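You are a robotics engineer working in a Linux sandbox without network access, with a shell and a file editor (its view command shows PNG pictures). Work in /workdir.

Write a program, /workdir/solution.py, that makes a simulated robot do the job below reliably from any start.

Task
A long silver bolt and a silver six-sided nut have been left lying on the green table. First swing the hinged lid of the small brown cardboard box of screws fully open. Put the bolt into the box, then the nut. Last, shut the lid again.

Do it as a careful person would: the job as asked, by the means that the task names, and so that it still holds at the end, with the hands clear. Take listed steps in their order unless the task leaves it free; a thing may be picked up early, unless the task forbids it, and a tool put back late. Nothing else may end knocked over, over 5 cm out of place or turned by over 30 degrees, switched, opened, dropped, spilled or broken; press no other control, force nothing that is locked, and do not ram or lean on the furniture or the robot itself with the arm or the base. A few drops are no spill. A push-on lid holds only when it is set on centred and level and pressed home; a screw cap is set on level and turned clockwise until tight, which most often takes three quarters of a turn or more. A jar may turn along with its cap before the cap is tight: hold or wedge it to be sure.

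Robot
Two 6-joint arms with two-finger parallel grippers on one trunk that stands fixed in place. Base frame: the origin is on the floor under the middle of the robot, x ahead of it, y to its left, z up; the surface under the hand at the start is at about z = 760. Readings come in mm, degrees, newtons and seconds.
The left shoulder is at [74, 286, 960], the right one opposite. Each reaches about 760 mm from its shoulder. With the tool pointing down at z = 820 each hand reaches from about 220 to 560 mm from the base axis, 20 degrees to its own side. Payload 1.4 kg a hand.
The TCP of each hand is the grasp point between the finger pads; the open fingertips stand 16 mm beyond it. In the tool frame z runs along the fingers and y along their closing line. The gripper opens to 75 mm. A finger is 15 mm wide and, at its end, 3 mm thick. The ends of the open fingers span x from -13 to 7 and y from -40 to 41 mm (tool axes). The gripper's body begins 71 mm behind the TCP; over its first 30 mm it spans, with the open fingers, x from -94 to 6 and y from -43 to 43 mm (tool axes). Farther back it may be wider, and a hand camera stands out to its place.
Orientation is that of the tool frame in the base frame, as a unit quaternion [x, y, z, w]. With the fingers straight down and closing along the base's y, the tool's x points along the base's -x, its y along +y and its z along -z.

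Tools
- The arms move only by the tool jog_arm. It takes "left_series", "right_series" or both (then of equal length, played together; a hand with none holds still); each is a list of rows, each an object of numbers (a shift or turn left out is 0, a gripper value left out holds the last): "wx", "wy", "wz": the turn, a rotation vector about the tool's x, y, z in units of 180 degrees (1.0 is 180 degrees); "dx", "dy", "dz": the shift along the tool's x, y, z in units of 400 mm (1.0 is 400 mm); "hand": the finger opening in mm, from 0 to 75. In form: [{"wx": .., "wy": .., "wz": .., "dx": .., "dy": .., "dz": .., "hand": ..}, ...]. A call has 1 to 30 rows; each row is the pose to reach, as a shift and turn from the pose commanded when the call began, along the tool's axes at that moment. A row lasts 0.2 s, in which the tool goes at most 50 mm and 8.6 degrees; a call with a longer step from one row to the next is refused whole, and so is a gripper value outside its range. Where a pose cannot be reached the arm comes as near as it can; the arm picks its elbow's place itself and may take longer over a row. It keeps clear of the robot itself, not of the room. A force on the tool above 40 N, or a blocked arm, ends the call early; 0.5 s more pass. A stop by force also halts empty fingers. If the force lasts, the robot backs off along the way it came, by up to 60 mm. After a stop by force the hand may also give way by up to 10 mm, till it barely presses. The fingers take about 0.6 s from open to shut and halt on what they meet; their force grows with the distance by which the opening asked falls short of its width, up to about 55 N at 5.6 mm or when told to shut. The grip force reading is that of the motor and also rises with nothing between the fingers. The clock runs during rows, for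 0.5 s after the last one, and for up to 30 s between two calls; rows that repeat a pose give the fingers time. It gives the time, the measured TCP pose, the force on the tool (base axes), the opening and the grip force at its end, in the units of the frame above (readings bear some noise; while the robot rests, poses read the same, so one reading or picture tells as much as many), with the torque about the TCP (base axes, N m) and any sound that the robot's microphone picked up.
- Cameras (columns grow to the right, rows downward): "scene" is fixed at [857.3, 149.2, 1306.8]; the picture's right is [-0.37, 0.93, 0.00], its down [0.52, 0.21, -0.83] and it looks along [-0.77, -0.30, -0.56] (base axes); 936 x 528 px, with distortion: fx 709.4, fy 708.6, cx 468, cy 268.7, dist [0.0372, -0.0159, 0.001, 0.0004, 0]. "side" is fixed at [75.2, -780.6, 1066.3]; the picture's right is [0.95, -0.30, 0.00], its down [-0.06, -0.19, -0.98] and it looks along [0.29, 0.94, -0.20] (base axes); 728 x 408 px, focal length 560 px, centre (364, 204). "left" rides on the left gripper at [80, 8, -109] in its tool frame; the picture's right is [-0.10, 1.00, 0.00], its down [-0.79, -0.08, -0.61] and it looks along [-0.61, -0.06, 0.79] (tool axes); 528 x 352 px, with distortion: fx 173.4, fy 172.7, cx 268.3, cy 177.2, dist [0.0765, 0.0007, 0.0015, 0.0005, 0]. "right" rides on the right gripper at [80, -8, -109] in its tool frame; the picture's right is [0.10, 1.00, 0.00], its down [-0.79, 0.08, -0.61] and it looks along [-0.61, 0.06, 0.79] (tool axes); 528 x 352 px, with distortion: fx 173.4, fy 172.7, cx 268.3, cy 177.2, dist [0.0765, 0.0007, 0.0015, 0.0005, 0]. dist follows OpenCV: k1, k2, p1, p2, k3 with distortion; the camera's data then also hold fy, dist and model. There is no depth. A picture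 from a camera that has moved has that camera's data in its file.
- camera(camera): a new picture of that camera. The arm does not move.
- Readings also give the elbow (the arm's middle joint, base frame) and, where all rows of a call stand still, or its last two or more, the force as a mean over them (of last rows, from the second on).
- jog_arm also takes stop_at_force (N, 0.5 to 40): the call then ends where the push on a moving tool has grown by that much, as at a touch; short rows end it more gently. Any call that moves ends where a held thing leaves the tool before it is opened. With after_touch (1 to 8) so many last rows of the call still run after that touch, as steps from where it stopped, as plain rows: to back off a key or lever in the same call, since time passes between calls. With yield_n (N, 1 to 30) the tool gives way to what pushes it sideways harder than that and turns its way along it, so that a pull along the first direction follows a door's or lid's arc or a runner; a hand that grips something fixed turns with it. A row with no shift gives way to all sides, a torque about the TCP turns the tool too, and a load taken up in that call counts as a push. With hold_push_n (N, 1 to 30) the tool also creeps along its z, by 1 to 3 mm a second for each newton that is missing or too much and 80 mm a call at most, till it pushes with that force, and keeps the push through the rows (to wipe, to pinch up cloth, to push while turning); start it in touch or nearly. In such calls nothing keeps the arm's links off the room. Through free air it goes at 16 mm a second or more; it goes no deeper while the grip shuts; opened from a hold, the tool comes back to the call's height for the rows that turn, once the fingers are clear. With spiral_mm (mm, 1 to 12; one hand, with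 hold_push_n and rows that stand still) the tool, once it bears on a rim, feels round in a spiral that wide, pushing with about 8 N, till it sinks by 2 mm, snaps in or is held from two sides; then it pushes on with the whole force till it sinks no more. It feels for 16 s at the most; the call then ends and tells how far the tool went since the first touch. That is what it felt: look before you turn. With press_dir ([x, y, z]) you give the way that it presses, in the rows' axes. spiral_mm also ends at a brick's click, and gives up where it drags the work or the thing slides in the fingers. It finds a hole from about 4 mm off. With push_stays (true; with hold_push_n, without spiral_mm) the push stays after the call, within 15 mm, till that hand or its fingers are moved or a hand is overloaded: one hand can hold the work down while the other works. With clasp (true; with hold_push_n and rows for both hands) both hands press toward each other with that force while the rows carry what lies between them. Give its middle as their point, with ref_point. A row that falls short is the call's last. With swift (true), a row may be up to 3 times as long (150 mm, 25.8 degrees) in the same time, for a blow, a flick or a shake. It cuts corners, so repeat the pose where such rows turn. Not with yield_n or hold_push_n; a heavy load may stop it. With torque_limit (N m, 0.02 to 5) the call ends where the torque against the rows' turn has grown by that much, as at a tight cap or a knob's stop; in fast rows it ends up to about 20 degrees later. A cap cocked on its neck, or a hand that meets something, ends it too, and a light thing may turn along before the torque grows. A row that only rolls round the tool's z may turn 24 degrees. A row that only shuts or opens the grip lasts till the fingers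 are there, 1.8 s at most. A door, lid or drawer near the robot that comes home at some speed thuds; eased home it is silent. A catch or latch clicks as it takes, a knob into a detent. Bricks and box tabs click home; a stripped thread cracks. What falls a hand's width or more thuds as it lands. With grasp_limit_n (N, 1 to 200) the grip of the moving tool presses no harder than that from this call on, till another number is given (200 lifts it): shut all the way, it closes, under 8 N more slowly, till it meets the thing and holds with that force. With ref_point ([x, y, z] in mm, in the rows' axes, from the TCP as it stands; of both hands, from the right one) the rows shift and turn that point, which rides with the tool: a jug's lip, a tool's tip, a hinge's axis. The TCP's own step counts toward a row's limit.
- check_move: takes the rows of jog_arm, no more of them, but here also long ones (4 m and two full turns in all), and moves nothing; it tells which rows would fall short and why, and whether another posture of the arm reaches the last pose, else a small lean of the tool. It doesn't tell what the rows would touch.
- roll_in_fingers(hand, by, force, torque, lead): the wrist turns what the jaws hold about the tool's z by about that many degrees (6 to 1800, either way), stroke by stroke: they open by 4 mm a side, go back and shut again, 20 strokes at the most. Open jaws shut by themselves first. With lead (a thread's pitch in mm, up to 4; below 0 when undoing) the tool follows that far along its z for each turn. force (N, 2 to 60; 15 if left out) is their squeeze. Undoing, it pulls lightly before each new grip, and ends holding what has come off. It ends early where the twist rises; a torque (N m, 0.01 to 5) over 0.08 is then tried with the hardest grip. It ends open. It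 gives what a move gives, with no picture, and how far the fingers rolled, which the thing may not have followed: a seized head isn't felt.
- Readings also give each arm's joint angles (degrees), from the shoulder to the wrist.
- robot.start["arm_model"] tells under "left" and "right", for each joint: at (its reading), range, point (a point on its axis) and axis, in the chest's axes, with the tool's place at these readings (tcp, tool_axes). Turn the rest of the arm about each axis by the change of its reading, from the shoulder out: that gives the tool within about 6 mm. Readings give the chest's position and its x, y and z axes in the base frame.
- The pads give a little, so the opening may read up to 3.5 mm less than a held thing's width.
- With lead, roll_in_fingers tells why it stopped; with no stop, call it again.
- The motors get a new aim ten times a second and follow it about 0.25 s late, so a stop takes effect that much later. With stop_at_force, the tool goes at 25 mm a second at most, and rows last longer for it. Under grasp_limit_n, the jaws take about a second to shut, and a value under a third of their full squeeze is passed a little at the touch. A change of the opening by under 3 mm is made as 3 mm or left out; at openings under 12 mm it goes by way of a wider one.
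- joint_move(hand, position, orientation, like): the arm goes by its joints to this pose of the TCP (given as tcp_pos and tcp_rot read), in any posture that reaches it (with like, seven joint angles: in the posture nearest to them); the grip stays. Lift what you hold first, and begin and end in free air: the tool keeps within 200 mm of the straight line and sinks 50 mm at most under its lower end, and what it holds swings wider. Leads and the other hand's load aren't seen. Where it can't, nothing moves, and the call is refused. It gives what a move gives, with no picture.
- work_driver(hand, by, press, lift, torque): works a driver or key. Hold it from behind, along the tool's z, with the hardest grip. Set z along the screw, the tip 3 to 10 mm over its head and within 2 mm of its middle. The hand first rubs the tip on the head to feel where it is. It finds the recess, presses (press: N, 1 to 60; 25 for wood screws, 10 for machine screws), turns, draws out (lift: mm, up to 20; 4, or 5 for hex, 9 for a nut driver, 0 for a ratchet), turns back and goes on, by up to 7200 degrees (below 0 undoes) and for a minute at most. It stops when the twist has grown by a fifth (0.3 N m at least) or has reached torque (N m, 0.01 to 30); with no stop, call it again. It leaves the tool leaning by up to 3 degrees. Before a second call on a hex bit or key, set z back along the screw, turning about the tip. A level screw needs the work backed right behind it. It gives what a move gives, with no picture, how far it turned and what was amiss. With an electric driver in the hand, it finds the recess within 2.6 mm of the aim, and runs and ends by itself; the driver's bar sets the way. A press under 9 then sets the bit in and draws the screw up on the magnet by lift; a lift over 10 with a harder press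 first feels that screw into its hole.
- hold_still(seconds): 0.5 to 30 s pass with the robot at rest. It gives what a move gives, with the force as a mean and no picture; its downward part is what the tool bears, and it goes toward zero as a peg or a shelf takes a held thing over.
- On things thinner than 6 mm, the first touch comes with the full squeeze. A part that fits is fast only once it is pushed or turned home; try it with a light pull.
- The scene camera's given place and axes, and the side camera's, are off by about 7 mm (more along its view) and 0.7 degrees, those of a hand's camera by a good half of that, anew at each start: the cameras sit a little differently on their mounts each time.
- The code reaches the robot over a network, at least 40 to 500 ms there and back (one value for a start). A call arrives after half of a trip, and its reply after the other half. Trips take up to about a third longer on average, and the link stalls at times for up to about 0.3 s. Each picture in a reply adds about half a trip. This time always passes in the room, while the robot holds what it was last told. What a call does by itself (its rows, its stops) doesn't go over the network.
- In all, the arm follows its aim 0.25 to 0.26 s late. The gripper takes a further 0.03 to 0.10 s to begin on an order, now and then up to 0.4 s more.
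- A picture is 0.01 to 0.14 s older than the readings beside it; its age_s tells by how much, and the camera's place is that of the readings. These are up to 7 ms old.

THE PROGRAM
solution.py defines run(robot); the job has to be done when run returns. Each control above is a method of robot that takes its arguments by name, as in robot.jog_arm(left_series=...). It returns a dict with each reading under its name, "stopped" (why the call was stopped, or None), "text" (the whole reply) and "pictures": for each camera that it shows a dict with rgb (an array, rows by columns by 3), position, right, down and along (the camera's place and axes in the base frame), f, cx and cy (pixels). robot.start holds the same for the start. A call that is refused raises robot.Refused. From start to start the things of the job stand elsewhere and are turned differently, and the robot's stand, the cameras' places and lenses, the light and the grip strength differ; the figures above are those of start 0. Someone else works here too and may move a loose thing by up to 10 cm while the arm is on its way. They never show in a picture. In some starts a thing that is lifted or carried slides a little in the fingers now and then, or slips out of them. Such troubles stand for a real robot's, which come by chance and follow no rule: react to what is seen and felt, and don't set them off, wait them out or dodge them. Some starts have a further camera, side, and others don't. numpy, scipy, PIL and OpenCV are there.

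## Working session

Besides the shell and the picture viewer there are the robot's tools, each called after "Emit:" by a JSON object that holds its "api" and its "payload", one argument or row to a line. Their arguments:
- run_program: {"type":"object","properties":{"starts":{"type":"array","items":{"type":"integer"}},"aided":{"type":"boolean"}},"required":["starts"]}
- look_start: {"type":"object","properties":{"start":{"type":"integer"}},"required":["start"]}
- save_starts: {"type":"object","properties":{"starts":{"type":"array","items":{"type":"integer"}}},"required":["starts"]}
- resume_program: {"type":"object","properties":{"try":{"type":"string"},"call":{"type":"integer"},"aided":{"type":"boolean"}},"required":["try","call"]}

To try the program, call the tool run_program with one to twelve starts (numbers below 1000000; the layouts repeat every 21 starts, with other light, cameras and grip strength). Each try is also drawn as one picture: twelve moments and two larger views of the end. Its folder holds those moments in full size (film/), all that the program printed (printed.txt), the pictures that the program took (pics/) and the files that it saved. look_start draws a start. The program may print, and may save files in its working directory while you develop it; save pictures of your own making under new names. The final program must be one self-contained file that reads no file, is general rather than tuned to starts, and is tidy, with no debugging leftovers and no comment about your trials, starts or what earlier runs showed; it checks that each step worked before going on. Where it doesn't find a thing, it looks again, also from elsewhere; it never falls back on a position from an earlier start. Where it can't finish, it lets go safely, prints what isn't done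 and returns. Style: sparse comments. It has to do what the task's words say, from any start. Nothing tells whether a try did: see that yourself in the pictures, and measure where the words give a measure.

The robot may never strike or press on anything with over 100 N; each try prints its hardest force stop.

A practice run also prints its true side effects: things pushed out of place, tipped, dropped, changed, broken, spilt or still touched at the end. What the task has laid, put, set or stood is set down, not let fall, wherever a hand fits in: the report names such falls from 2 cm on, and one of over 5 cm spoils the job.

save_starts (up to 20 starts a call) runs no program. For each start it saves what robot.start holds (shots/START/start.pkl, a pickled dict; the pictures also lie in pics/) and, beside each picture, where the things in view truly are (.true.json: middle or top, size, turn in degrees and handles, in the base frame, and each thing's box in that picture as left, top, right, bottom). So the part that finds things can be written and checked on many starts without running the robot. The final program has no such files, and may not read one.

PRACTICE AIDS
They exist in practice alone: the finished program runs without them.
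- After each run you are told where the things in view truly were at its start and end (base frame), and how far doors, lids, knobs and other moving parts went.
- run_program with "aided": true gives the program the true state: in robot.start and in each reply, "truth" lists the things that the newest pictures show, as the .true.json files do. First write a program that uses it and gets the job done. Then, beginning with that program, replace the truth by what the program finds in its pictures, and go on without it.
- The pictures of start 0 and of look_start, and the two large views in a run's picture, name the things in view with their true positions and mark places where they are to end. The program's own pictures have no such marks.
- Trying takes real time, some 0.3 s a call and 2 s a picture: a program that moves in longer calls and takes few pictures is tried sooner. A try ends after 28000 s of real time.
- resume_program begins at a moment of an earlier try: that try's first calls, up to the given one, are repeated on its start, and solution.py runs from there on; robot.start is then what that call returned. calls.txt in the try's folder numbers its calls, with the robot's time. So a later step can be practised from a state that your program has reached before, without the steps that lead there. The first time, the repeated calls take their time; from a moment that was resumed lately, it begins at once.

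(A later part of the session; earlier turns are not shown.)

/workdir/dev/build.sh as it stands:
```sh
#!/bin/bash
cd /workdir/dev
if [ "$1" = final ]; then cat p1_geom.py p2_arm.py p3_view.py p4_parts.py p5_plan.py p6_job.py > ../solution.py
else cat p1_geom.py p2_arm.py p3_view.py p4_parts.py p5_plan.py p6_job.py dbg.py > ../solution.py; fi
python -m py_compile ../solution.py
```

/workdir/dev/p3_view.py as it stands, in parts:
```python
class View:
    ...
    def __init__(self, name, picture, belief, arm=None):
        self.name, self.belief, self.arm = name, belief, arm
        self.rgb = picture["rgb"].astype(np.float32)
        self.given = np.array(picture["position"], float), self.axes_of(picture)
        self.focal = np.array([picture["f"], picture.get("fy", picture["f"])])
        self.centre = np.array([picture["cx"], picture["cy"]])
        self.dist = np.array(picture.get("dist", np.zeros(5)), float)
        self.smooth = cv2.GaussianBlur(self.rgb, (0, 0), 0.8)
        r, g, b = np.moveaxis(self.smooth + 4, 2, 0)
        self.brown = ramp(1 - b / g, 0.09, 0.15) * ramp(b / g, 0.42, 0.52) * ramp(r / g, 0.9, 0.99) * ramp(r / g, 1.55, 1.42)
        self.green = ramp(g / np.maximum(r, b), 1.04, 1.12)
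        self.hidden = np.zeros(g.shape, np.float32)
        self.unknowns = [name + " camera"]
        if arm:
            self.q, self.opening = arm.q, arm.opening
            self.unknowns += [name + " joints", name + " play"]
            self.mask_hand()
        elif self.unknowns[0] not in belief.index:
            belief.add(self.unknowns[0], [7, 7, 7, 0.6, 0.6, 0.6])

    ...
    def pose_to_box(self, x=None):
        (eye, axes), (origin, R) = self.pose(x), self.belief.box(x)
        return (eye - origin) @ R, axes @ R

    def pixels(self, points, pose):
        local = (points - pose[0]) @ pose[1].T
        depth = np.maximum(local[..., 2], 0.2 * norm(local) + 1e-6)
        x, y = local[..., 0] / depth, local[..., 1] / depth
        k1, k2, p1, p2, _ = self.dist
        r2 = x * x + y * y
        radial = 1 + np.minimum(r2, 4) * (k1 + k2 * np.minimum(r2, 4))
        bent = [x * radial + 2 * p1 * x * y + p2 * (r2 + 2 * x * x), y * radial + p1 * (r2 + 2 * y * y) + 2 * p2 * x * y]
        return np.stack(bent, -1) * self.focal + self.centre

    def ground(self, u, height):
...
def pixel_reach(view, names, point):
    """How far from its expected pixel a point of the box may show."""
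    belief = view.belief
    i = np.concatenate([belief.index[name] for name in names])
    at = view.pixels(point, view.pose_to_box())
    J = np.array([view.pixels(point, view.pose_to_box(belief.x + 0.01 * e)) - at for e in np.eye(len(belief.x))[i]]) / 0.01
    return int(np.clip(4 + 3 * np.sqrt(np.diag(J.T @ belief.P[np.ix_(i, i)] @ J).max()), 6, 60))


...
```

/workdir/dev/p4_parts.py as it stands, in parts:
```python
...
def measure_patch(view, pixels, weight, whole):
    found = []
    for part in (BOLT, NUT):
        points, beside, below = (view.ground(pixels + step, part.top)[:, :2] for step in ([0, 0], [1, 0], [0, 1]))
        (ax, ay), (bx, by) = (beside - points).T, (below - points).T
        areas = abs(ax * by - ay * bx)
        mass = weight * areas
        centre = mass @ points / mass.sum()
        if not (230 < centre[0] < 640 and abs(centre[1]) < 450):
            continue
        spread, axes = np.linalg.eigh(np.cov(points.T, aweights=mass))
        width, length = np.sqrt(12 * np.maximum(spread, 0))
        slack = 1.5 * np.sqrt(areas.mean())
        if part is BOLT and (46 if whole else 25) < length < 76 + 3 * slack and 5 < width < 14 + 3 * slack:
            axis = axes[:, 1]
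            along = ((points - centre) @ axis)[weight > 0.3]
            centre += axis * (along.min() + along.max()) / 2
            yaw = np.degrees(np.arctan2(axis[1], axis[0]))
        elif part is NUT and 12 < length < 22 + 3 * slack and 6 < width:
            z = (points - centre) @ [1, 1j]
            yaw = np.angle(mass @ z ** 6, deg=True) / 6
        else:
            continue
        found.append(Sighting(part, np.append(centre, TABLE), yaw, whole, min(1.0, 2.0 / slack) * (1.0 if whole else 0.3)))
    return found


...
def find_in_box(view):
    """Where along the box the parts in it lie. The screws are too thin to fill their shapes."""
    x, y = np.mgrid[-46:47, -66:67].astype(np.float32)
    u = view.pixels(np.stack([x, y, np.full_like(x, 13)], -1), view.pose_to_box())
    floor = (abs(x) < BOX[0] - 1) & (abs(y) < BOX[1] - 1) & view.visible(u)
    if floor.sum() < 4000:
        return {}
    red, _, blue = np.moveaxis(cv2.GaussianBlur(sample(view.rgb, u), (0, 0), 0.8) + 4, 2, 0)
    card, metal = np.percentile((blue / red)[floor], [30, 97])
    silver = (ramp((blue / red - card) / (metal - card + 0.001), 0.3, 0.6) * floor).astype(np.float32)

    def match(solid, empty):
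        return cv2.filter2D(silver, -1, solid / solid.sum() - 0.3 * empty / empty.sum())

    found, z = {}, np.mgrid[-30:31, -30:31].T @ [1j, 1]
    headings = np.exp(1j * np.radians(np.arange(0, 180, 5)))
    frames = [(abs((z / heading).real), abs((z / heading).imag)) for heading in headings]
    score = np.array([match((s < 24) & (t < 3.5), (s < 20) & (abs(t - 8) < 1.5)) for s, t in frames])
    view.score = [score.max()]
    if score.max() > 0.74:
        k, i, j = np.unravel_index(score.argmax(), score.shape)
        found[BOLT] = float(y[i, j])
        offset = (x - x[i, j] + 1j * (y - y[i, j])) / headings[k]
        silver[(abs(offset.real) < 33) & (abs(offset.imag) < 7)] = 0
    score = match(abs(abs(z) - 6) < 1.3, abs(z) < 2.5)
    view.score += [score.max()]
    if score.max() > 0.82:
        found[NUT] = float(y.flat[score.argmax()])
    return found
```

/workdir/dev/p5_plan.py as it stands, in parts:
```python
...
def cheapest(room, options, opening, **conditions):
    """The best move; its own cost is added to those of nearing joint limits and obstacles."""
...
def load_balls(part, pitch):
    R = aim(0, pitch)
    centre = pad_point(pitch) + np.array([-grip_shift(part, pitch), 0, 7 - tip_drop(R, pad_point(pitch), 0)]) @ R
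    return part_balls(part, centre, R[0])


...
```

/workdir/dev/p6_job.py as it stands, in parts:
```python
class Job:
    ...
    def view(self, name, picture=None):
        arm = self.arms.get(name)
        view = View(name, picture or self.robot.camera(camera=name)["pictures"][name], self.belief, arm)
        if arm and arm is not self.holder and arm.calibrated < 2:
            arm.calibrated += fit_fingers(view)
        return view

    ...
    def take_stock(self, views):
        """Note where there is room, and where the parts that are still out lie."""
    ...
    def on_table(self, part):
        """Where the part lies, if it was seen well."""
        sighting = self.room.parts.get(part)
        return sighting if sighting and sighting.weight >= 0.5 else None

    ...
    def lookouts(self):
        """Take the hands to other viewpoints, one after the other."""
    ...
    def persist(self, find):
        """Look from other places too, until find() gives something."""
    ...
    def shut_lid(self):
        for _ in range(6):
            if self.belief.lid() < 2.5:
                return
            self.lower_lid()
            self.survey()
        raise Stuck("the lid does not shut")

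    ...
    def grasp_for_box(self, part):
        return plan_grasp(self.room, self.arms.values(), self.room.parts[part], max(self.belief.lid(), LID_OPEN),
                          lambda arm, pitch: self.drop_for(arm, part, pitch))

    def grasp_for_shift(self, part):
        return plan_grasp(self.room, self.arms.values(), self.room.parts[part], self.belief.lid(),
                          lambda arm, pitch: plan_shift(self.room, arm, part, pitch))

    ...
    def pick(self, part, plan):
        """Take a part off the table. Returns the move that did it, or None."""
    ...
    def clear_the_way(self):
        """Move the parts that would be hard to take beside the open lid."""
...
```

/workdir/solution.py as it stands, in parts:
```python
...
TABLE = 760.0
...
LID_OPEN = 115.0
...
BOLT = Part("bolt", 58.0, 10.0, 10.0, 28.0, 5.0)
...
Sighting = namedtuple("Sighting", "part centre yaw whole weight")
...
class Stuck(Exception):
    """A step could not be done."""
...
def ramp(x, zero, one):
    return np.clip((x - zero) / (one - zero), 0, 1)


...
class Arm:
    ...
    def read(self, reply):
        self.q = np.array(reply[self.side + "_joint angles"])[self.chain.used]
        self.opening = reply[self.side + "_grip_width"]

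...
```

```bash
cd /workdir/dev; cat p5_plan.py
```

```text
def fill_with_balls(low, high, spacing):
    axes = [np.linspace(a + 0.4 * spacing, b - 0.4 * spacing, max(2, round((b - a) / spacing))) for a, b in zip(low, high)]
    return [[*centre, 0.55 * spacing] for centre in product(*axes)]


def hand_balls(opening, sign):
    """The hand as balls (tool x, y, z, radius): its fingers, and the rest."""
    heights, fronts, thicks = np.array(FINGER_SLICES, float)[::-1].T
    fingers = []
    for z in np.arange(15.0, -64, -5):
        front, thick = np.interp(z, heights, fronts), np.interp(z, heights, thicks)
        for x, side in product(np.linspace(front + 1, 6, int((7 - front) / 6) + 2), (1, -1)):
            fingers += [[x, side * (opening / 2 + y), z, 1.5] for y in (1.0, thick - 1)]
    rest = [[x, 7.5 * sign, -109, 8] for x in range(0, 70, 10)] + [[80, 7.5 * sign, -116, 22]]
    for block, spacing in zip(HAND_BLOCKS, (12, 16, 22)):
        rest += fill_with_balls(*block, spacing)
    return np.array(fingers), np.array(rest, float)


def part_balls(part, centre, axis):
    half = max(part.length / 2 - 9, 0)
    return np.array([[*(centre + s * axis), 10] for s in np.linspace(-half, half, int(half / 4) + 1)])


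def lying(sighting):
    return part_balls(sighting.part, sighting.centre + UP * 7, rot("z", sighting.yaw)[:, 0])


class Room:
    """What the arms must keep clear of.

    Clutter is all that was never seen in front of the green table; broad pale tops (trays, scales) count as low.
    """

    CELL = 8.0
    CORNER = np.array([240.0, -560.0, TABLE + 4])

    def __init__(self, belief):
        self.belief = belief
        self.cells = self.CORNER + self.CELL * np.moveaxis(np.indices((62, 140, 28)), 0, -1)
        self.views, self.clutter = [], None
        self.parts = {}
        self.failed = {BOLT: [], NUT: []}  # how the hand was turned in grasps that came to nothing
        self.blocked = {side: [] for side in SIDES}  # postures at which an arm got no farther

    def remember(self, view):
        self.views.append(view)
        del self.views[8:-8]
        self.clutter = None

    def low_tops(self):
        """Where the cameras, with one vote each, see a broad pale surface."""
        votes = {view.name: np.zeros((2, *self.cells.shape[:2])) for view in self.views}
        for view in self.views:
            u = view.pixels(self.cells[:, :, 1], view.pose())
            table = np.average(view.smooth[..., 1], weights=view.green + 1e-6)
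            pale = ramp(sample(view.smooth[..., ::2].mean(-1), u) / table, 1.3, 2.3)
            shown = view.visible(u) & (sample(np.maximum(view.brown, view.box_mask()), u) < 0.5)
            votes[view.name] += [(pale - 0.55) * shown, shown]
        paleness = sum(total / np.maximum(count, 1) for total, count in votes.values())
        return binary_dilation(binary_opening(binary_closing(paleness > 0), np.ones((5, 13))), square(7))

    def solid_cells(self):
        free = np.zeros(self.cells.shape[:3], bool)
        for view in self.views:
            green = cv2.morphologyEx(view.green * (view.smooth[..., 1] > 20), cv2.MORPH_OPEN, square(3))
            u = view.pixels(self.cells[~free], view.pose())
            free[~free] = view.visible(u) & (sample(green, u) > 0.8)
        origin, R = self.belief.box()
        table = free[:, :, 0] | (abs(((self.cells[:, :, 0] - origin) @ R)[..., :2]) < BOX[:2] + 25).all(-1)
        taken = binary_opening(np.pad(~table & (table.cumsum(0) > 0), 4, "edge"), square(5))[4:-4, 4:-4]
        solid = np.pad(taken[..., None] & ~free, ((0, 0), (0, 0), (0, 12)))
        solid[self.low_tops(), 3:] = False
        solid[-1, :, 0] = True
        return binary_dilation(solid, square(3)[..., None])

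    def to_clutter(self, points):
        if self.clutter is None:
            self.clutter = (distance_transform_edt(~self.solid_cells()) - 0.5) * self.CELL
        index = np.moveaxis((points - self.CORNER) / self.CELL, -1, 0)
        return map_coordinates(self.clutter, index, order=1, mode="nearest")

    def to_box(self, points, radius, lid):
        origin, R = self.belief.box()
        local, quads = (points - origin) @ R, box_quads(lid)
        gaps = np.maximum(quads.min((0, 1)) - local, local - quads.max((0, 1))).max(-1)
        near = gaps < radius + 30
        gaps[near] = np.inf
        for quad in quads:
            edges, offset = quad[[1, 3]] - quad[0], local[near] - quad[0]
            foot = np.clip(offset @ edges.T / (edges ** 2).sum(1), 0, 1) @ edges
            gaps[near] = np.minimum(gaps[near], norm(offset - foot))
        return gaps - radius - CARD

    def hidden_shares(self, eyes, sighting, lid):
        """How much of a part the box hides from each viewpoint."""
        (origin, R), quads = self.belief.box(), box_quads(lid)
        points = (lying(sighting)[:, None, :3] + [[9, 0, 0], [-9, 0, 0], [0, 9, 0], [0, -9, 0]]).reshape(-1, 3)
        return np.array([(first_hit(quads, (eye - origin) @ R, (points - origin) @ R) < 1).mean() for eye in eyes])

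    def risk(self, arm, q, opening, lid=None, load=None, skip=None, margin=10.0):
        """A cost for each posture: 0 with room to spare, 1 or more where it would touch something."""
        p, R, axes, joints = arm.chain.joints(q + arm.offset())
        fingers, rest = hand_balls(opening, arm.sign)
        balls = np.concatenate([rest, fingers] if load is None else [rest, fingers, load])
        links = [joints[4] + 25 * axes[4], joints[3], 0.7 * joints[3] + 0.3 * joints[2]]
        points = np.concatenate([np.stack(links, -2), p[..., None, :] + balls[:, :3] @ R.swapaxes(-1, -2)], -2)
        radius = np.concatenate([[42, 48, 40], balls[:, 3]])
        to_base = np.maximum(points[..., 0] - 170, points[..., 2] - 855)
        to_shoulders = norm((points - arm.chain.point[1])[..., ::2]) - 58
        to_other_arm = points[..., 1] * arm.sign + 225
        gaps = [(self.to_clutter(points) - radius, 18.0), (to_base - radius, 20.0), (to_shoulders - radius, 25.0),
                (to_other_arm - radius, 25.0), ((points[..., 2] - TABLE - radius)[..., :len(rest)], 25.0)]
        gaps += [(norm(q - posture)[..., None], 20.0) for posture in self.blocked[arm.side]]
        if lid is not None:
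            gaps.append((self.to_box(points, radius, lid), margin))
        for part, sighting in self.parts.items():
            if part is not skip:
                gaps += [(norm(points - ball[:3]) - radius - ball[3], 6.0) for ball in lying(sighting)]
        return np.max([np.maximum(1 - gap.min(-1) / wanted, 0) ** 2 for gap, wanted in gaps], 0)


Move = namedtuple("Move", "cost arm R in_tool way pitch")


def cheapest(room, options, opening, **conditions):
    """The best move; its own cost is added to those of nearing joint limits and obstacles."""
    ranked = []
    for arm in {option.arm.side: option.arm for option in options}.values():
        mine = [option for option in options if option.arm is arm]
        ways = np.array([option.way for option in mine])
        turns = np.repeat([[option.R] for option in mine], ways.shape[1], 1)
        tools = np.array([option.R @ option.in_tool for option in mine])[:, None]
        q, margin = arm.solve(ways - tools, turns, np.zeros(3))
        margin, spare = margin.min(1), q[..., 2].min(1) - LEAST_BEND
        strain = np.maximum(12 - margin, 0) ** 2 / 40 + np.maximum(20 - spare, 0) ** 2 / 60
        ranked += [(o.cost + s, o, w) for o, s, w, good in zip(mine, strain, q, (margin > 4) & (spare > 0)) if good]
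    best = None
    for cost, option, q in sorted(ranked, key=lambda r: r[0]):
        if best and cost >= best.cost:
            break
        risk = room.risk(option.arm, q, opening, **conditions).max()
        if risk < 1 and (best is None or cost + 10 * risk < best.cost):
            best = option._replace(cost=cost + 10 * risk)
    return best


def pad_point(pitch):
    """The point of the fingertips that goes to the middle of a low part."""
    return TIP + [abs(pitch) / 10 * np.sign(pitch), 0, 0]


def tip_drop(R, in_tool, opening):
    """How far the lowest corner of the fingertips lies under a point of the tool."""
    corners = np.array([[x, y, TIP[2]] for x in (-4, 7) for y in (-opening / 2, opening / 2)])
    return float(((in_tool - corners) @ R[2]).max())


def grip_shift(part, pitch):
    """Along the bolt, the fingers stay clear of the head at whichever end it is."""
    return 0.3 * pitch - 6 if part is BOLT else 0.0


def grasp_spot(sighting, R, pitch):
    """Where the pad point is when the fingertips, around the part, stand on the table."""
    forward = np.cross(UP, R[:, 1])
    forward *= -np.sign(forward @ R[:, 0]) / norm(forward)
    part = sighting.part
    return sighting.centre + grip_shift(part, pitch) * forward + UP * tip_drop(R, pad_point(pitch), part.width)


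def way_up(R):
    """Upward, leaning sideways with the fingers."""
    up = UP - (UP @ R[:, 1]) * R[:, 1]
    return up / up[2]


def load_balls(part, pitch):
    R = aim(0, pitch)
    centre = pad_point(pitch) + np.array([-grip_shift(part, pitch), 0, 7 - tip_drop(R, pad_point(pitch), 0)]) @ R
    return part_balls(part, centre, R[0])


def plan_drop(room, arm, part, pitch, lid, other):
    """How to set a part, gripped with this pitch, on the screws. other: the other part's place along the box."""
    options = []
    places = (12, 0, -12) if part is BOLT else (34, 20, 0, -20, -34)
    for yaw, change, roll, across, along in product((-90, 90), (0, 10, -10), (0, 8, -8, 16, -16), (0, -5, 5), places):
        overlap = max((BOLT.length + NUT.length) / 2 + 4 - abs(along - other), 0)
        R = room.belief.box()[1] @ aim(yaw, pitch + change, roll)
        spot = grasp_spot(Sighting(part, room.belief.from_box([across, along, 0]), 0, True, 1), R, pitch)
        way = [spot + UP * z for z in (BOX[2] + 25, 45, 20 if part is NUT and overlap > 8 else 9)]
        cost = abs(change) / 10 + abs(roll) / 10 + abs(across) / 20 + min(overlap / 4, 4) + (yaw * arm.sign > 0)
        options.append(Move(cost, arm, R, pad_point(pitch), way, pitch))
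    return cheapest(room, options, part.width + 8, lid=lid, load=load_balls(part, pitch), skip=part, margin=7.0)


def plan_grasp(room, arms, sighting, lid, then):
    """How to take a part from the table. then(arm, pitch) gives the move that follows, or None."""
    part, options = sighting.part, []
    for arm, pitch in product(arms, (0, 15, 30)):
        if norm(sighting.centre - arm.chain.point[0]) > 720:
            continue
        after = then(arm, pitch)
        if after is None:
            continue
        spins, rolls = ((0, 180), range(-24, 25, 4)) if part is BOLT else (range(0, 360, 15), (0, 6, -6, 11, -11, 16, -16))
        for spin, roll in product(spins, rolls):
            R = aim(sighting.yaw + spin, pitch, roll)
            way = [grasp_spot(sighting, R, pitch) + way_up(R) * z for z in (60, 30, 0)]
            hidden = room.hidden_shares(way + R @ (arm.eye - pad_point(pitch)), sighting, lid)
            cost = after.cost + pitch / 12 + norm(turn_of(after.R @ R.T)) / 120 + 2 * hidden.sum()
            cost += (roll / 10) ** 2 if part is BOLT else (abs(roll) / 10 + pitch / 20) ** 2 + abs(wrap(spin, 60)) / 15
            cost += sum(3 * ramp(norm(turn_of(tried @ R.T)), 40, 10) for tried in room.failed[part])
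            if hidden[0] < 0.2:
                options.append(Move(cost, arm, R, pad_point(pitch), way, pitch))
    return cheapest(room, options, part.opening, lid=lid, skip=part) if options else None


def plan_shift(room, arm, part, pitch):
    """How to lay a part on a free spot beside the box."""
    options = []
    for across, along, yaw in product((-70, -40, -100, -10), (150, 180, 120, 210), (60, 30, 90, 0)):
        centre = room.belief.from_box([across, along * arm.sign, 0])
        if centre[0] > 320:
            R = aim(-yaw * arm.sign, pitch)
            spot = grasp_spot(Sighting(part, centre, 0, True, 1), R, pitch)
            cost = abs(across + 60) / 40 + abs(along - 150) / 40 + abs(yaw - 60) / 40
            options.append(Move(cost, arm, R, pad_point(pitch), [spot + UP * 60, spot], pitch))
    return cheapest(room, options, part.opening + 20, lid=LID_OPEN, load=load_balls(part, pitch), skip=part, margin=30.0)


def finger_tip(R, toward):
    """The inner tip edge of that open finger which lies farther in the given direction."""
    return TIP + [0, np.sign(R[:, 1] @ toward) * WIDE / 2, 0]


def opening_arc(start, end):
    angles = np.linspace(start, end, int(abs(end - start) / 10) + 2)
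    return [on_lid(np.interp(angle, [15, 50], [73, 66]), angle) for angle in angles]


def plan_opening(room, arms, lid):
    """The hand leans forward and lifts the lid's tab with its lower finger."""
    options = []
    if lid < 23:
        way = [[-64, 0, 38], [-52, 0, 36], [-37, 0, 38]] + opening_arc(0, LID_OPEN)[::4]
    else:
        arc = opening_arc(lid - 15, LID_OPEN)
        way = [arc[0] + [-30, 0, 20], arc[0] + [-15, 0, 10], arc[0], arc[-1]]
    for arm, yaw, lean, swing in product(arms, (-90, 90), (55, 45, 65), (0, 15, -15, 30, -30)):
        R = room.belief.box()[1] @ rot("z", swing) @ rot("y", -lean) @ aim(yaw)
        cost = abs(lean - 55) / 8 + abs(swing) / 8 - arm.sign * room.belief.get("box")[1] / 100
        options.append(Move(cost, arm, R, finger_tip(R, -UP), room.belief.from_box(way), 0))
    return cheapest(room, options, WIDE)


def plan_shutting(room, arms, lid):
    """The far finger reaches behind the lid and draws it down."""
    options, box = [], room.belief.box()[1]
    behind = rot("y", lid) @ (18 * UP)
    for arm, yaw, pitch, lean, along in product(arms, (-90, 90), (0, 15, 30, 45), (0, 10, 18), (0, 25)):
        way = [on_lid(105, lid) + behind, on_lid(62, lid) + behind] + [on_lid(62, a) for a in np.linspace(lid, 0, 9)]
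        R = box @ rot("y", -lean) @ aim(yaw, pitch)
        tip = finger_tip(R, box[:, 0]) + [5.5 * (pitch > 0), 0, 0]
        way = room.belief.from_box(np.array(way) + [0, -np.sign(yaw) * along, 0])
        options.append(Move(pitch / 20 + lean / 8 + along / 12, arm, R, tip, way, pitch))
    return cheapest(room, options, WIDE)


def plan_travel(room, arm, goal, opening, **conditions):
    """Waypoints to a posture: straight if that is safe, else by a higher way, nearer to the robot."""
    (p0, R0), (p1, R1) = arm.pose(), arm.pose(goal)
    middle = (arm.q + goal) / 2
    pm, Rm = arm.pose(middle)
    ends = room.risk(arm, np.array([arm.q, goal]), opening, **conditions).max()
    ways = [[goal]]
    for lift, pull in product((0, 30, 70, 120, 170), (0, 80, 160)):
        height = max(min(p0[2], p1[2]), TABLE + BOX[2] + 40) + lift
        stops = [(p0, R0, arm.q), (pm - [pull, 0, 0], Rm, middle), (p1, R1, goal)]
        solved = [arm.solve(np.array([*p[:2], max(p[2], height)]), R, np.zeros(3), seed) for p, R, seed in stops]
        ways.append([q for q, margin in solved if margin > 2 and q[2] > LEAST_BEND + 6] + [goal])
    best = None
    for way in ways:
        risk = room.risk(arm, arm.chain.divide(arm.q, way, 12.0), opening, **conditions)
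        cost = max(risk.max(), ends) + risk.mean() / 2
        if risk.max() <= ends + 0.02 and ends < 0.5:
            return way
        if best is None or cost < best[0]:
            best = cost, way
    return best[1]


def plan_peering(room, arms, lid):
    """A place over the box from which the hand camera sees its whole floor."""
    options = []
    for arm, yaw, pitch, lean in product(arms, (-90, 90), (0, 15, 30), (0, 10)):
        R = room.belief.box()[1] @ rot("y", -lean) @ aim(yaw, pitch)
        spot = room.belief.from_box([1.5 * lean, np.sign(yaw) * (10 + 1.5 * pitch), 85 + pitch])
        options.append(Move(pitch / 10 + lean / 10 + norm(arm.point() - spot) / 100, arm, R, TIP, [spot], pitch))
    return cheapest(room, options, NUT.opening, lid=lid)
```

```bash
cd /workdir/dev; cat p6_job.py
```

```text
class Job:
    def __init__(self, robot):
        self.robot, self.belief = robot, Belief()
        self.belief.add("box", [30, 30, 10])
        self.belief.add("lid", [2])
        self.arms = {side: Arm(robot, side, self.belief) for side in SIDES}
        self.room = Room(self.belief)
        self.cameras = sorted(robot.start["pictures"], key=lambda name: name in SIDES)
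        self.known = False
        self.sightings = []
        self.empty = []  # places where a closer look found no part
        self.holder = None
        self.inside = {}  # the parts in the box, and their places along it
        self.todo = ["open the lid", "put in the bolt", "put in the nut", "shut the lid"]
        self.doubts = []

    # Seeing

    def view(self, name, picture=None):
        arm = self.arms.get(name)
        view = View(name, picture or self.robot.camera(camera=name)["pictures"][name], self.belief, arm)
        if arm and arm is not self.holder and arm.calibrated < 2:
            arm.calibrated += fit_fingers(view)
        return view

    def look(self, *names, lid_moved=False):
        """Bring box and lid up to date, with the other cameras too if need be. Returns the views, or None."""
        views = [self.view(name) for name in names]
        angles = LID_ANGLES if lid_moved else [self.belief.lid()]
        if self.known and track_box(views, angles):
            return views
        views += [self.view(name) for name in self.cameras if name not in names]
        yaws = self.belief.get("box")[2] + np.arange(-30, 31, 15) if self.known else range(-180, 180, 15)
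        if not (self.known and track_box(views, LID_ANGLES) or find_box(views, yaws, angles)
                or not lid_moved and find_box(views, yaws, LID_ANGLES)):
            return None
        self.known = True
        return views

    def take_stock(self, views):
        """Note where there is room, and where the parts that are still out lie."""
        for view in views:
            self.room.remember(view)
            self.sightings += find_parts(view)
        for part in (BOLT, NUT):
            mine = [s for s in self.sightings
                    if s.part is part and (s.whole or all(norm(s.centre - place) > 20 for place in self.empty))]
            if mine and part not in self.inside:
                self.room.parts[part] = likeliest(mine)

    def on_table(self, part):
        """Where the part lies, if it was seen well."""
        sighting = self.room.parts.get(part)
        return sighting if sighting and sighting.weight >= 0.5 else None

    def survey(self):
        """Step back and look at everything."""
        self.park_both()
        views = self.look(*self.cameras, lid_moved=self.known)
        for arm in self.lookouts() if views is None else ():
            views = self.look(arm.side, lid_moved=True)
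            if views:
                self.park(arm)
                break
        if views is None:
            raise Stuck("the box is not in sight")
        self.sightings = [s._replace(weight=0.35) for s in self.room.parts.values()]
        self.take_stock(views)

    def lookouts(self):
        """Take the hands to other viewpoints, one after the other."""
        for arm in self.arms.values():
            for x, y, yaw, pitch in LOOKOUTS:
                for height in (170, 220):
                    q, margin = arm.solve(np.array([x, y * arm.sign, TABLE + height]), aim(yaw * arm.sign, pitch))
                    if margin > 2 and (not self.known or self.room.risk(arm, q, WIDE, lid=self.belief.lid()) < 0.3):
                        self.travel(arm, q, WIDE)
                        yield arm
                        break
            self.park(arm)

    def persist(self, find):
        """Look from other places too, until find() gives something."""
        result = find()
        for arm in self.lookouts() if result is None else ():
            self.take_stock([self.view(arm.side)])
            result = find()
            if result is not None:
                break
        return result

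    def peer(self, part):
        """Look into the box. Returns whether the part was seen there."""
        move = plan_peering(self.room, self.arms.values(), self.belief.lid())
        views = move and self.begin(move, NUT.opening) and self.look(move.arm.side)
        found = find_in_box(views[0]) if views else {}
        if part in found:
            self.inside[part] = found[part]
        return part in found

    # Moving

    def travel(self, arm, goal, grip, load=None, skip=None):
        """Returns whether the arm got there."""
        way = [goal]
        if self.known:
            opening = max(grip, arm.opening)
            way = plan_travel(self.room, arm, goal, opening, lid=self.belief.lid(), load=load, skip=skip, margin=18.0)
        stopped = arm.follow(way, 35.0 if load is None else 20.0, grip)
        if not stopped:
            arm.trim()
        elif load is None or arm.opening > 5:
            self.room.blocked[arm.side].append(arm.q)
        return not stopped and norm(arm.pose()[0] - arm.pose(goal)[0]) < 20

    def park(self, arm):
        q, _ = arm.solve(np.array([320.0, 315.0 * arm.sign, TABLE + 190]), aim(-10 * arm.sign, 30))
        for _ in range(2):
            if abs(arm.q - q).max() > 6:
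                self.travel(arm, q, WIDE)

    def park_both(self):
        for arm in self.arms.values():
            self.park(arm)

    def begin(self, move, grip, **conditions):
        """Bring the move's arm to its first point, with the other arm out of the way."""
        for arm in self.arms.values():
            if arm is not move.arm:
                self.park(arm)
        return self.travel(move.arm, move.arm.solve(move.way[0], move.R, move.in_tool)[0], grip, **conditions)

    def sweep(self, move, points, step=10.0):
        arm = move.arm
        q, margin = arm.solve(np.array(points), np.array([move.R] * len(points)), move.in_tool, arm.q)
        return margin.min() > 0 and not arm.follow(q, step)

    def box_stayed(self, arm):
        """Look again. Returns how far the box has shifted, or None if that calls for a new plan."""
        before, lid = self.belief.get("box"), self.belief.lid()
        seen = self.look(arm.side, "scene")
        change = self.belief.get("box") - before
        if seen and norm(change[:2]) < 10 and abs(change[2]) < 5 and abs(self.belief.lid() - lid) < 8:
            return np.append(change[:2], 0)
        return None

    # The lid

    def open_lid(self):
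        for _ in range(6):
            if self.belief.lid() > LID_OPEN - 4:
                return
            self.lift_lid()
            self.survey()
        raise Stuck("the lid does not open")

    def lift_lid(self):
        belief = self.belief
        move = self.persist(lambda: plan_opening(self.room, self.arms.values(), belief.lid()))
        if move is None:
            raise Stuck("the lid's tab is out of reach")
        arm, start = move.arm, 0 if belief.lid() < 23 else belief.lid() - 15
        if not self.begin(move, WIDE):
            return
        shift = np.zeros(3)
        for point, within in zip(move.way[1:3], (1.5, None)):
            change = self.box_stayed(arm)
            if change is None:
                return
            shift += change
            arm.go(point + shift, move.R, move.in_tool, step=7.0, within=within)
        for end in (50, 104):
            if end > start:
                if not (self.sweep(move, belief.from_box(opening_arc(start, end)))
                        and self.look(arm.side, "scene", lid_moved=True) and belief.lid() > end - 20):
                    return
                start = end
        for _ in range(3):
            rest = LID_OPEN - belief.lid()
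            if rest < 1.5:
                break
            push = belief.from_box(on_lid(66, LID_OPEN + 0.5)) - belief.from_box(on_lid(66, belief.lid()))
            arm.go(arm.point(move.in_tool) + push, move.R, move.in_tool, step=4.0)
            belief.reset("lid", belief.lid() + rest / 2, 5.0)
            self.look(arm.side, "scene")
        self.sweep(move, [belief.from_box(on_lid(72, 80))])

    def shut_lid(self):
        for _ in range(6):
            if self.belief.lid() < 2.5:
                return
            self.lower_lid()
            self.survey()
        raise Stuck("the lid does not shut")

    def lower_lid(self):
        move = self.persist(lambda: plan_shutting(self.room, self.arms.values(), self.belief.lid()))
        if move is None:
            raise Stuck("the lid is out of reach")
        arm = move.arm
        shift = self.box_stayed(arm) if self.begin(move, WIDE) else None
        if shift is None:
            return
        way = move.way + shift
        arm.go(way[0], move.R, move.in_tool, step=8.0, within=3.0)
        if self.sweep(move, way[1:-1], 7.0) and self.sweep(move, [way[-1] - 3 * UP], 1.0):
            self.belief.reset("lid", 0.0, 5.0)
        self.sweep(move, [way[-1] + 40 * UP], 15.0)

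    # The parts

    def drop_for(self, arm, part, pitch):
        lid = self.belief.lid() if self.belief.lid() > 100 else LID_OPEN
        nut = self.room.parts.get(NUT)
        other = 34 if nut and nut.centre[1] > self.belief.get("box")[1] else -34
        return plan_drop(self.room, arm, part, pitch, lid, self.inside.get(BOLT, other))

    def grasp_for_box(self, part):
        return plan_grasp(self.room, self.arms.values(), self.room.parts[part], max(self.belief.lid(), LID_OPEN),
                          lambda arm, pitch: self.drop_for(arm, part, pitch))

    def grasp_for_shift(self, part):
        return plan_grasp(self.room, self.arms.values(), self.room.parts[part], self.belief.lid(),
                          lambda arm, pitch: plan_shift(self.room, arm, part, pitch))

    def locate(self, part):
        self.persist(lambda: (self.on_table(part) and self.room.parts[part].whole) or None)
        return self.room.parts.get(part)

    def hover(self, part, plan):
        """Bring a hand over a part. Returns the move that will take it, or None."""
        for _ in range(4):
            move = plan(part)
            if move is None:
                return None
            views = self.begin(move, part.opening) and self.look(move.arm.side, "scene")
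            if not views:
                break
            self.room.remember(views[0])
            before = self.room.parts.pop(part)
            sighting = find_near(views[0], before)
            if sighting is None:
                self.empty.append(before.centre)
                break
            self.room.parts[part] = sighting
            twist = twist_between(before, sighting)
            if norm(sighting.centre - before.centre) < 6 and abs(twist) < 8:
                R = rot("z", twist) @ move.R
                margin = move.arm.solve(np.array(move.way), R, move.in_tool, move.arm.q)[1]
                return move._replace(R=R) if margin.min() > 2 else move
        self.room.failed[part].append(move.R)
        return None

    def descend(self, part, move):
        """Lower the fingers around the part, keeping it in view. Returns where it lies, or None."""
        arm, R, target = move.arm, move.R, self.room.parts[part]
        for height in (24, 6):
            if arm.go(grasp_spot(target, R, move.pitch) + way_up(R) * height, R, move.in_tool, step=10.0, within=1.8):
                return None
            view = self.view(arm.side)
            sighting = find_near(view, target)
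            if norm(sighting.centre - target.centre) > 12 if sighting else is_gone(view, target):
                return None
            target = sighting if sighting and sighting.whole else target
        return target

    def touch_down(self, move, target):
        """Stand the fingertips on the table, with the part in their middle."""
        arm, R, pad = move.arm, move.R, move.in_tool
        goal = grasp_spot(target, R, move.pitch)
        for attempt in range(3):
            if attempt:
                arm.go(goal + way_up(R) * 6, R, pad, step=5.0, within=1.8)
            arm.go(goal - 5 * UP, R, pad, step=5.0)
            view = self.view(arm.side)
            view.mask_hand(spare=2)
            sighting = find_near(view, target)
            if not sighting or not sighting.whole:
                return
            # The touch tells the table's height, and so how far along its line of sight the part lies.
            rise = np.clip(arm.point(pad)[2] - tip_drop(R, pad, arm.opening) - TABLE, -6, 6)
            sight = view.pose()[0] - sighting.centre
            miss = (grasp_spot(sighting, R, move.pitch) + sight * rise / sight[2] - arm.point(pad)) * [1, 1, 0]
            if norm(miss @ R * [1, 0.5, 1]) < target.part.slack or norm(miss) > 12:
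                return
            goal = goal + miss

    def pick(self, part, plan):
        """Take a part off the table. Returns the move that did it, or None."""
        move = self.hover(part, plan)
        if move is None:
            return None
        arm, R, pad = move.arm, move.R, move.in_tool
        target = self.descend(part, move)
        if target is None:
            self.room.failed[part].append(R)
            arm.go(move.way[0], R, pad)
            return None
        self.touch_down(move, target)
        spot = arm.point(pad)
        # A leaning hand has to sink as its fingers close, or the upper one passes over the part.
        arm.go(spot - 3 * UP, R, pad, step=3.0, grip=part.width + 7)
        arm.set_grip(0)
        self.holder = arm
        arm.go(spot + way_up(R) * 30, R, pad, step=8.0)
        if self.holds(part):
            del self.room.parts[part]
            return move
        self.room.failed[part].append(R)
        self.let_go()
        return None

    def holds(self, part):
        return self.holder is not None and 5 < self.holder.opening < part.width + 5

    def let_go(self):
        """Open the hand that is shut, with what it may hold lowered first."""
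        arm, self.holder = self.holder, None
        if arm is None:
            return
        tip, R = arm.point(), arm.pose()[1]
        if arm.opening > 3:
            arm.go(np.array([*tip[:2], TABLE + 1]), R, step=6.0, stop_at_force=15)
        arm.set_grip(arm.opening + 10)
        arm.go(tip + UP * max(TABLE + 60 - tip[2], 0), R)

    def set_down(self, part, move, shift=0.0):
        """Lower the part along the move's way, let it go if it got there, and rise. Returns whether it did."""
        arm, way = move.arm, np.array(move.way) + shift
        for k, point in enumerate(way):
            if arm.go(point, move.R, move.in_tool, step=8.0, within=None if k else 2.5) or not self.holds(part):
                break
        down = self.holds(part) and norm(arm.point(move.in_tool) - way[-1]) < 15
        if down:
            arm.set_grip(arm.opening + 8)
            self.holder = None
        arm.go(way[0], move.R, move.in_tool, step=10.0)
        return down

    def put_aside(self, part, grasp):
        """Lay the held part where it can be taken with the lid open."""
        move = self.holds(part) and plan_shift(self.room, grasp.arm, part, grasp.pitch)
        if move and self.begin(move, 0, load=load_balls(part, grasp.pitch)):
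            self.set_down(part, move)
        self.let_go()

    def carry_to_box(self, part, grasp):
        """Returns where along the box the part was set down, or None."""
        for _ in range(4):
            move = self.holds(part) and self.drop_for(grasp.arm, part, grasp.pitch)
            if not move:
                break
            arrived = self.begin(move, 0, load=load_balls(part, grasp.pitch))
            shift = self.box_stayed(grasp.arm)
            if arrived and shift is not None and self.holds(part) and self.set_down(part, move, shift):
                origin, R = self.belief.box()
                return (move.way[-1] + shift - origin) @ R[:, 1]
        self.put_aside(part, grasp)
        return None

    def clear_the_way(self):
        """Move the parts that would be hard to take beside the open lid."""
        for part in (BOLT, NUT):
            for _ in range(6):
                if part in self.inside or not self.locate(part):
                    break
                direct = self.grasp_for_box(part)
                if direct and (direct.cost < 7 or direct.cost < 2 + (self.grasp_for_shift(part) or direct).cost):
                    break
                grasp = self.persist(lambda: self.grasp_for_shift(part)) and self.pick(part, self.grasp_for_shift)
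                if grasp:
                    self.put_aside(part, grasp)
                self.survey()

    def put_in(self, part):
        lifted = False
        for _ in range(12):
            self.open_lid()
            if lifted and not self.on_table(part) and self.peer(part):
                return
            if not self.locate(part):
                if not lifted:
                    raise Stuck(f"the {part.name} is not in sight")
                self.doubts.append(f"The {part.name} slipped from the fingers and was not seen again.")
                return
            if not self.grasp_for_box(part):
                if not self.grasp_for_shift(part):
                    self.shut_lid()
                self.clear_the_way()
                continue
            grasp = self.pick(part, self.grasp_for_box)
            lifted = lifted or grasp is not None
            place = self.carry_to_box(part, grasp) if grasp else None
            seen = place is not None and self.peer(part)
            self.survey()
            if seen or place is not None and not self.on_table(part):
                self.inside.setdefault(part, place)
                self.room.parts.pop(part, None)
                return
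        raise Stuck(f"the {part.name} could not be brought into the box")

    def work(self):
        views = [self.view(name, picture) for name, picture in self.robot.start["pictures"].items()]
        self.known = find_box(sorted(views, key=lambda view: view.name != "scene"), range(-180, 180, 15), [0])
        if self.known:
            self.take_stock(views)
        self.survey()
        self.clear_the_way()
        for step in (self.open_lid, lambda: self.put_in(BOLT), lambda: self.put_in(NUT), self.shut_lid):
            step()
            self.todo.pop(0)


def run(robot):
    job = Job(robot)
    try:
        job.work()
        print(*job.doubts or ["Done: the bolt and the nut are in the box, and its lid is shut."])
    except (Stuck, robot.Refused) as trouble:
        print(f"Not done: {', '.join(job.todo)} ({trouble}).", *job.doubts)
        job.let_go()
        job.park_both()
```

```bash
cd /workdir/dev; cp p*.py bak/ ; cat dbg.py | head -80; python - <<'E'
import re
s=open('p4_parts.py').read()
s=s.replace("    view.score = [score.max()]\n","").replace("    view.score += [score.max()]\n","")
open('p4_parts.py','w').write(s)
s=open('p6_job.py').read()
s=s.replace('''        for arm in self.lookouts() if result is None else ():
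            self.take_stock([self.view(arm.side)])
            result = find()
            if result is not None:
                break
''','''        for arm in () if result else self.lookouts():
            self.take_stock([self.view(arm.side)])
            result = find()
            if result:
                break
''')
s=s.replace("self.persist(lambda: (self.on_table(part) and self.room.parts[part].whole) or None)","self.persist(lambda: self.on_table(part) and self.room.parts[part].whole)")
s=s.replace('''                grasp = self.persist(lambda: self.grasp_for_shift(part)) and self.pick(part, self.grasp_for_shift)
                if grasp:
''','''                if not self.persist(lambda: self.grasp_for_shift(part)):
                    break
                grasp = self.pick(part, self.grasp_for_shift)
                if grasp:
''')
s=s.replace('''                if not self.grasp_for_shift(part):
                    self.shut_lid()
                self.clear_the_way()
''','''                if not self.grasp_for_shift(part):
                    self.shut_lid()
                    if not self.persist(lambda: self.grasp_for_box(part) or self.grasp_for_shift(part)):
                        raise Stuck(f"the {part.name} is out of reach")
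                self.clear_the_way()
''')
open('p6_job.py','w').write(s)
E
./build.sh final; awk 'length>120{print FILENAME": "FNR": "length}' p[1-6]_*.py; python -m pyflakes ../solution.py 2>&1 | head; wc ../solution.py
```

```text
import pickle, time, functools
np.set_printoptions(precision=1, suppress=True, linewidth=200)
LOG, TRACE, STATE = [], open('trace.txt', 'w'), dict(depth=0, truth={}, t=0.0, calls=0)
def note(*a): print('%5.1f #%d ' % (STATE['t'], STATE['calls']) + '  ' * STATE['depth'] + ' '.join(str(x) for x in a), file=TRACE, flush=True)
def brief(x):
    if isinstance(x, Move):
        f = np.degrees(np.arctan2(-x.R[1, 0], -x.R[0, 0]))
        return 'Move(%.1f %s yaw %.0f pitch %s roll %.0f end %s)' % (x.cost, x.arm.side, f, x.pitch, np.degrees(np.arcsin(x.R[2, 1])), np.array(x.way[-1]))
    if isinstance(x, Sighting): return '%s%s yaw %.0f%s' % (x.part.name, x.centre[:2], x.yaw, ('' if x.whole else ' cut') + ' w%.1f' % x.weight)
    if isinstance(x, Part): return x.name
    if isinstance(x, dict): return str({brief(k): v for k, v in x.items()})
    if isinstance(x, Arm): return x.side
    if isinstance(x, View): return x.name
    if isinstance(x, (list, tuple)) and len(x) < 8: return '[' + ','.join(brief(y) for y in x) + ']'
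    if isinstance(x, (float, np.floating)): return '%.2f' % x
    if isinstance(x, np.ndarray) and x.size > 6 or callable(x) or 'dict_values' in str(type(x)) or isinstance(x, (list, Room)): return '.'
    return str(x)
def traced(owner, name, enter=False, extra=None):
    f = getattr(owner, name) if owner else globals()[name]
    def g(*a, **k):
        args = ' '.join(brief(x) for x in a[bool(owner):])
        if enter: note('>', name, args); STATE['depth'] += 1
        t = time.process_time()
        try: r = f(*a, **k)
        finally: STATE['depth'] -= enter
        note('<' if enter else '-', name, '' if enter else args, '=', brief(r), extra(*a, **k) if extra else '', '(%.1fs)' % (time.process_time() - t) if time.process_time() - t > 1.5 and not enter else '')
        return r
    setattr(owner, name, g) if owner else globals().__setitem__(name, g)
def boxstate(j, *a, **k):
    T = STATE['truth']
    return 'box %s lid %.1f' % (j.belief.get('box'), j.belief.lid()) + (' true %s %s' % (T.get('box of screws', {}).get('centre'), T.get('screw box lid', {}).get('now')) if T else '')
for n in ('touch_down', 'survey', 'lift_lid', 'lower_lid', 'pick', 'carry_to_box', 'put_aside', 'let_go', 'set_down'): traced(Job, n, True)
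for n in ('grasp_for_box', 'grasp_for_shift', 'travel', 'peer'): traced(Job, n)
traced(Job, 'look', extra=boxstate)
traced(Job, 'take_stock', extra=lambda j, v: ' '.join(brief(s) for s in j.room.parts.values()))
traced(Arm, 'go', extra=lambda arm, p, R, in_tool=TIP, **k: 'err %s w %.1f' % (arm.point(in_tool) - p, arm.opening))
traced(Arm, 'set_grip', extra=lambda arm, *a, **k: 'w %.1f' % arm.opening)
for n in ('is_gone', 'find_near', 'plan_opening', 'plan_shutting', 'find_box'): traced(None, n)
traced(None, 'find_in_box', extra=lambda v: 'score %s' % np.round(getattr(v, 'score', -1), 2).tolist())
CALLS = []
_trim = Arm.trim
def trim(self):
    e = self.command - self.q - self.heading * self.DRAG
    if abs(e).max() > 0.8: note('trim', np.round(e, 2).tolist())
    _trim(self)
Arm.trim = trim
class Spy:
    def __init__(self, robot): self.robot, self.start, self.Refused = robot, robot.start, robot.Refused
    def __getattr__(self, name):
        def f(**k):
            r = getattr(self.robot, name)(**k)
            CALLS.append((name, k, {a: b for a, b in r.items() if a not in ('pictures', 'truth')}))
            if 'out of reach' in r.get('text', ''): note('STOP reach', [l for l in r['text'].split('\n') if 'out of reach' in l])
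            STATE['calls'] += 1; STATE['t'] = r.get('t', STATE['t'])
            for t in r.get('truth', []):
                if 'centre' in t: STATE['truth'][t['name']] = t
            for t in r.get('truth', []):
                if 'M5' in t['name']:
                    S = STATE.setdefault('screws', {}); b = np.array(STATE['truth']['box of screws']['centre'])
                    c = np.array(t['centre']) - b; key = (round((c[0] + 24) / 16), round(c[1] / 34))
                    STATE['worst'] = max(STATE.get('worst', 0), abs(wrap(t['yaw'] + 11, 180)))
            if r.get('stopped'): note('STOPPED', r['stopped'])
            if 'sound' in r.get('text', '').lower() or 'heard' in r.get('text', '').lower(): note('SOUND', [l for l in r['text'].split('\n') if 'sound' in l.lower() or 'heard' in l.lower()])
            return r
        return f
_view = Job.view
def view(self, name, picture=None):
    picture = picture or self.robot.camera(camera=name)['pictures'][name]
    v = _view(self, name, picture); B = self.belief
    LOG.append(dict(tag=STATE['calls'], name=name, pic=picture, x=B.x.copy(), P=B.P.copy(), index=dict(B.index), q={k: a.q for k, a in self.arms.items()}, w={k: a.opening for k, a in self.arms.items()}, truth=dict(STATE['truth'])))
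    return v
Job.view = view
_run = run
def run(robot):
    try: _run(Spy(robot))
    finally: note('END worst screw', STATE.get('worst'), [(n[6:], t['centre'], t['yaw'], t['tilt']) for n, t in STATE['truth'].items() if 'spare' in n]); pickle.dump([robot.start] + LOG, open('log.pkl', 'wb')); pickle.dump(CALLS, open('calls.pkl', 'wb'))
_run2 = run
def run(robot):
p3_view.py: 15: 125
p3_view.py: 48: 121
p3_view.py: 193: 123
p4_parts.py: 73: 123
p5_plan.py: 4: 123
p5_plan.py: 209: 123
p5_plan.py: 232: 121
python3.13: No module named pyflakes
 1525  9020 71054 ../solution.py
```

```bash
cd /workdir/dev; python - <<'E'
def rep(f,a,b):
    s=open(f).read(); assert s.count(a)==1,(f,a); open(f,'w').write(s.replace(a,b))
rep('p3_view.py','''        self.brown = ramp(1 - b / g, 0.09, 0.15) * ramp(b / g, 0.42, 0.52) * ramp(r / g, 0.9, 0.99) * ramp(r / g, 1.55, 1.42)
''','''        self.brown = ramp(b / g, 0.91, 0.85) * ramp(b / g, 0.42, 0.52) * ramp(r / g, 0.9, 0.99) * ramp(r / g, 1.55, 1.42)
'''.replace("        self.brown = ramp(b / g, 0.91, 0.85) * ramp(b / g, 0.42, 0.52) * ramp(r / g, 0.9, 0.99) * ramp(r / g, 1.55, 1.42)\n",
"        self.brown = ramp(b / g, 0.91, 0.85) * ramp(b / g, 0.42, 0.52)\n        self.brown *= ramp(r / g, 0.9, 0.99) * ramp(r / g, 1.55, 1.42)\n"))
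rep('p3_view.py','''        bent = [x * radial + 2 * p1 * x * y + p2 * (r2 + 2 * x * x), y * radial + p1 * (r2 + 2 * y * y) + 2 * p2 * x * y]
''','''        bent = [x * radial + 2 * p1 * x * y + p2 * (r2 + 2 * x * x),
                y * radial + p1 * (r2 + 2 * y * y) + 2 * p2 * x * y]
''')
rep('p3_view.py','''    J = np.array([view.pixels(point, view.pose_to_box(belief.x + 0.01 * e)) - at for e in np.eye(len(belief.x))[i]]) / 0.01
''','''    nudges = 0.01 * np.eye(len(belief.x))[i]
    J = np.array([view.pixels(point, view.pose_to_box(belief.x + nudge)) - at for nudge in nudges]) / 0.01
''')
rep('p4_parts.py','''        found.append(Sighting(part, np.append(centre, TABLE), yaw, whole, min(1.0, 2.0 / slack) * (1.0 if whole else 0.3)))
''','''        trust = min(1.0, 2.0 / slack) * (1.0 if whole else 0.3)
        found.append(Sighting(part, np.append(centre, TABLE), yaw, whole, trust))
''')
rep('p5_plan.py','''    axes = [np.linspace(a + 0.4 * spacing, b - 0.4 * spacing, max(2, round((b - a) / spacing))) for a, b in zip(low, high)]
''','''    axes = [np.linspace(a + 0.4 * spacing, b - 0.4 * spacing, max(2, round((b - a) / spacing)))
            for a, b in zip(low, high)]
''')
rep('p5_plan.py','''        spins, rolls = ((0, 180), range(-24, 25, 4)) if part is BOLT else (range(0, 360, 15), (0, 6, -6, 11, -11, 16, -16))
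''','''        spins = (0, 180) if part is BOLT else range(0, 360, 15)
        rolls = range(-24, 25, 4) if part is BOLT else (0, 6, -6, 11, -11, 16, -16)
''')
rep('p5_plan.py','''    return cheapest(room, options, part.opening + 20, lid=LID_OPEN, load=load_balls(part, pitch), skip=part, margin=30.0)
''','''    load = load_balls(part, pitch)
    return cheapest(room, options, part.opening + 20, lid=LID_OPEN, load=load, skip=part, margin=30.0)
''')
E
./build.sh final; awk 'length>120{print FILENAME": "FNR": "length}' p[1-6]_*.py
python - <<'E'
import ast,collections
src=open('/workdir/solution.py').read(); t=ast.parse(src)
uses=collections.Counter()
for n in ast.walk(t):
    if isinstance(n,ast.Name) and isinstance(n.ctx,ast.Load): uses[n.id]+=1
    if isinstance(n,ast.Attribute) and isinstance(n.ctx,ast.Load): uses[n.attr]+=1
for n in ast.walk(t):
    if isinstance(n,(ast.FunctionDef,ast.ClassDef)) and not uses[n.name]: print('unused def',n.name)
    if isinstance(n,ast.alias) and not uses[n.asname or n.name]: print('unused import',n.name)
    if isinstance(n,ast.Attribute) and isinstance(n.ctx,ast.Store) and not uses[n.attr]: print('unused attr',n.attr)
    if isinstance(n,ast.FunctionDef):
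        loads={m.id for m in ast.walk(n) if isinstance(m,ast.Name) and isinstance(m.ctx,ast.Load)}
        for m in ast.walk(n):
            if isinstance(m,ast.Name) and isinstance(m.ctx,ast.Store) and m.id not in loads and m.id!='_': print('unused local',n.name,m.id)
        for a in n.args.args:
            if a.arg not in loads and a.arg!='self': print('unused arg',n.name,a.arg)
for n in t.body:
    if isinstance(n,ast.Assign):
        for m in ast.walk(n):
            if isinstance(m,ast.Name) and isinstance(m.ctx,ast.Store) and not uses[m.id]: print('unused const',m.id)
E
grep -n "truth\|open(\|pickle" ../solution.py
```

```text
unused def run
unused def __init__
unused def __init__
unused def __init__
unused def __init__
unused arg match_middle reach
unused def __init__
unused def __init__
```

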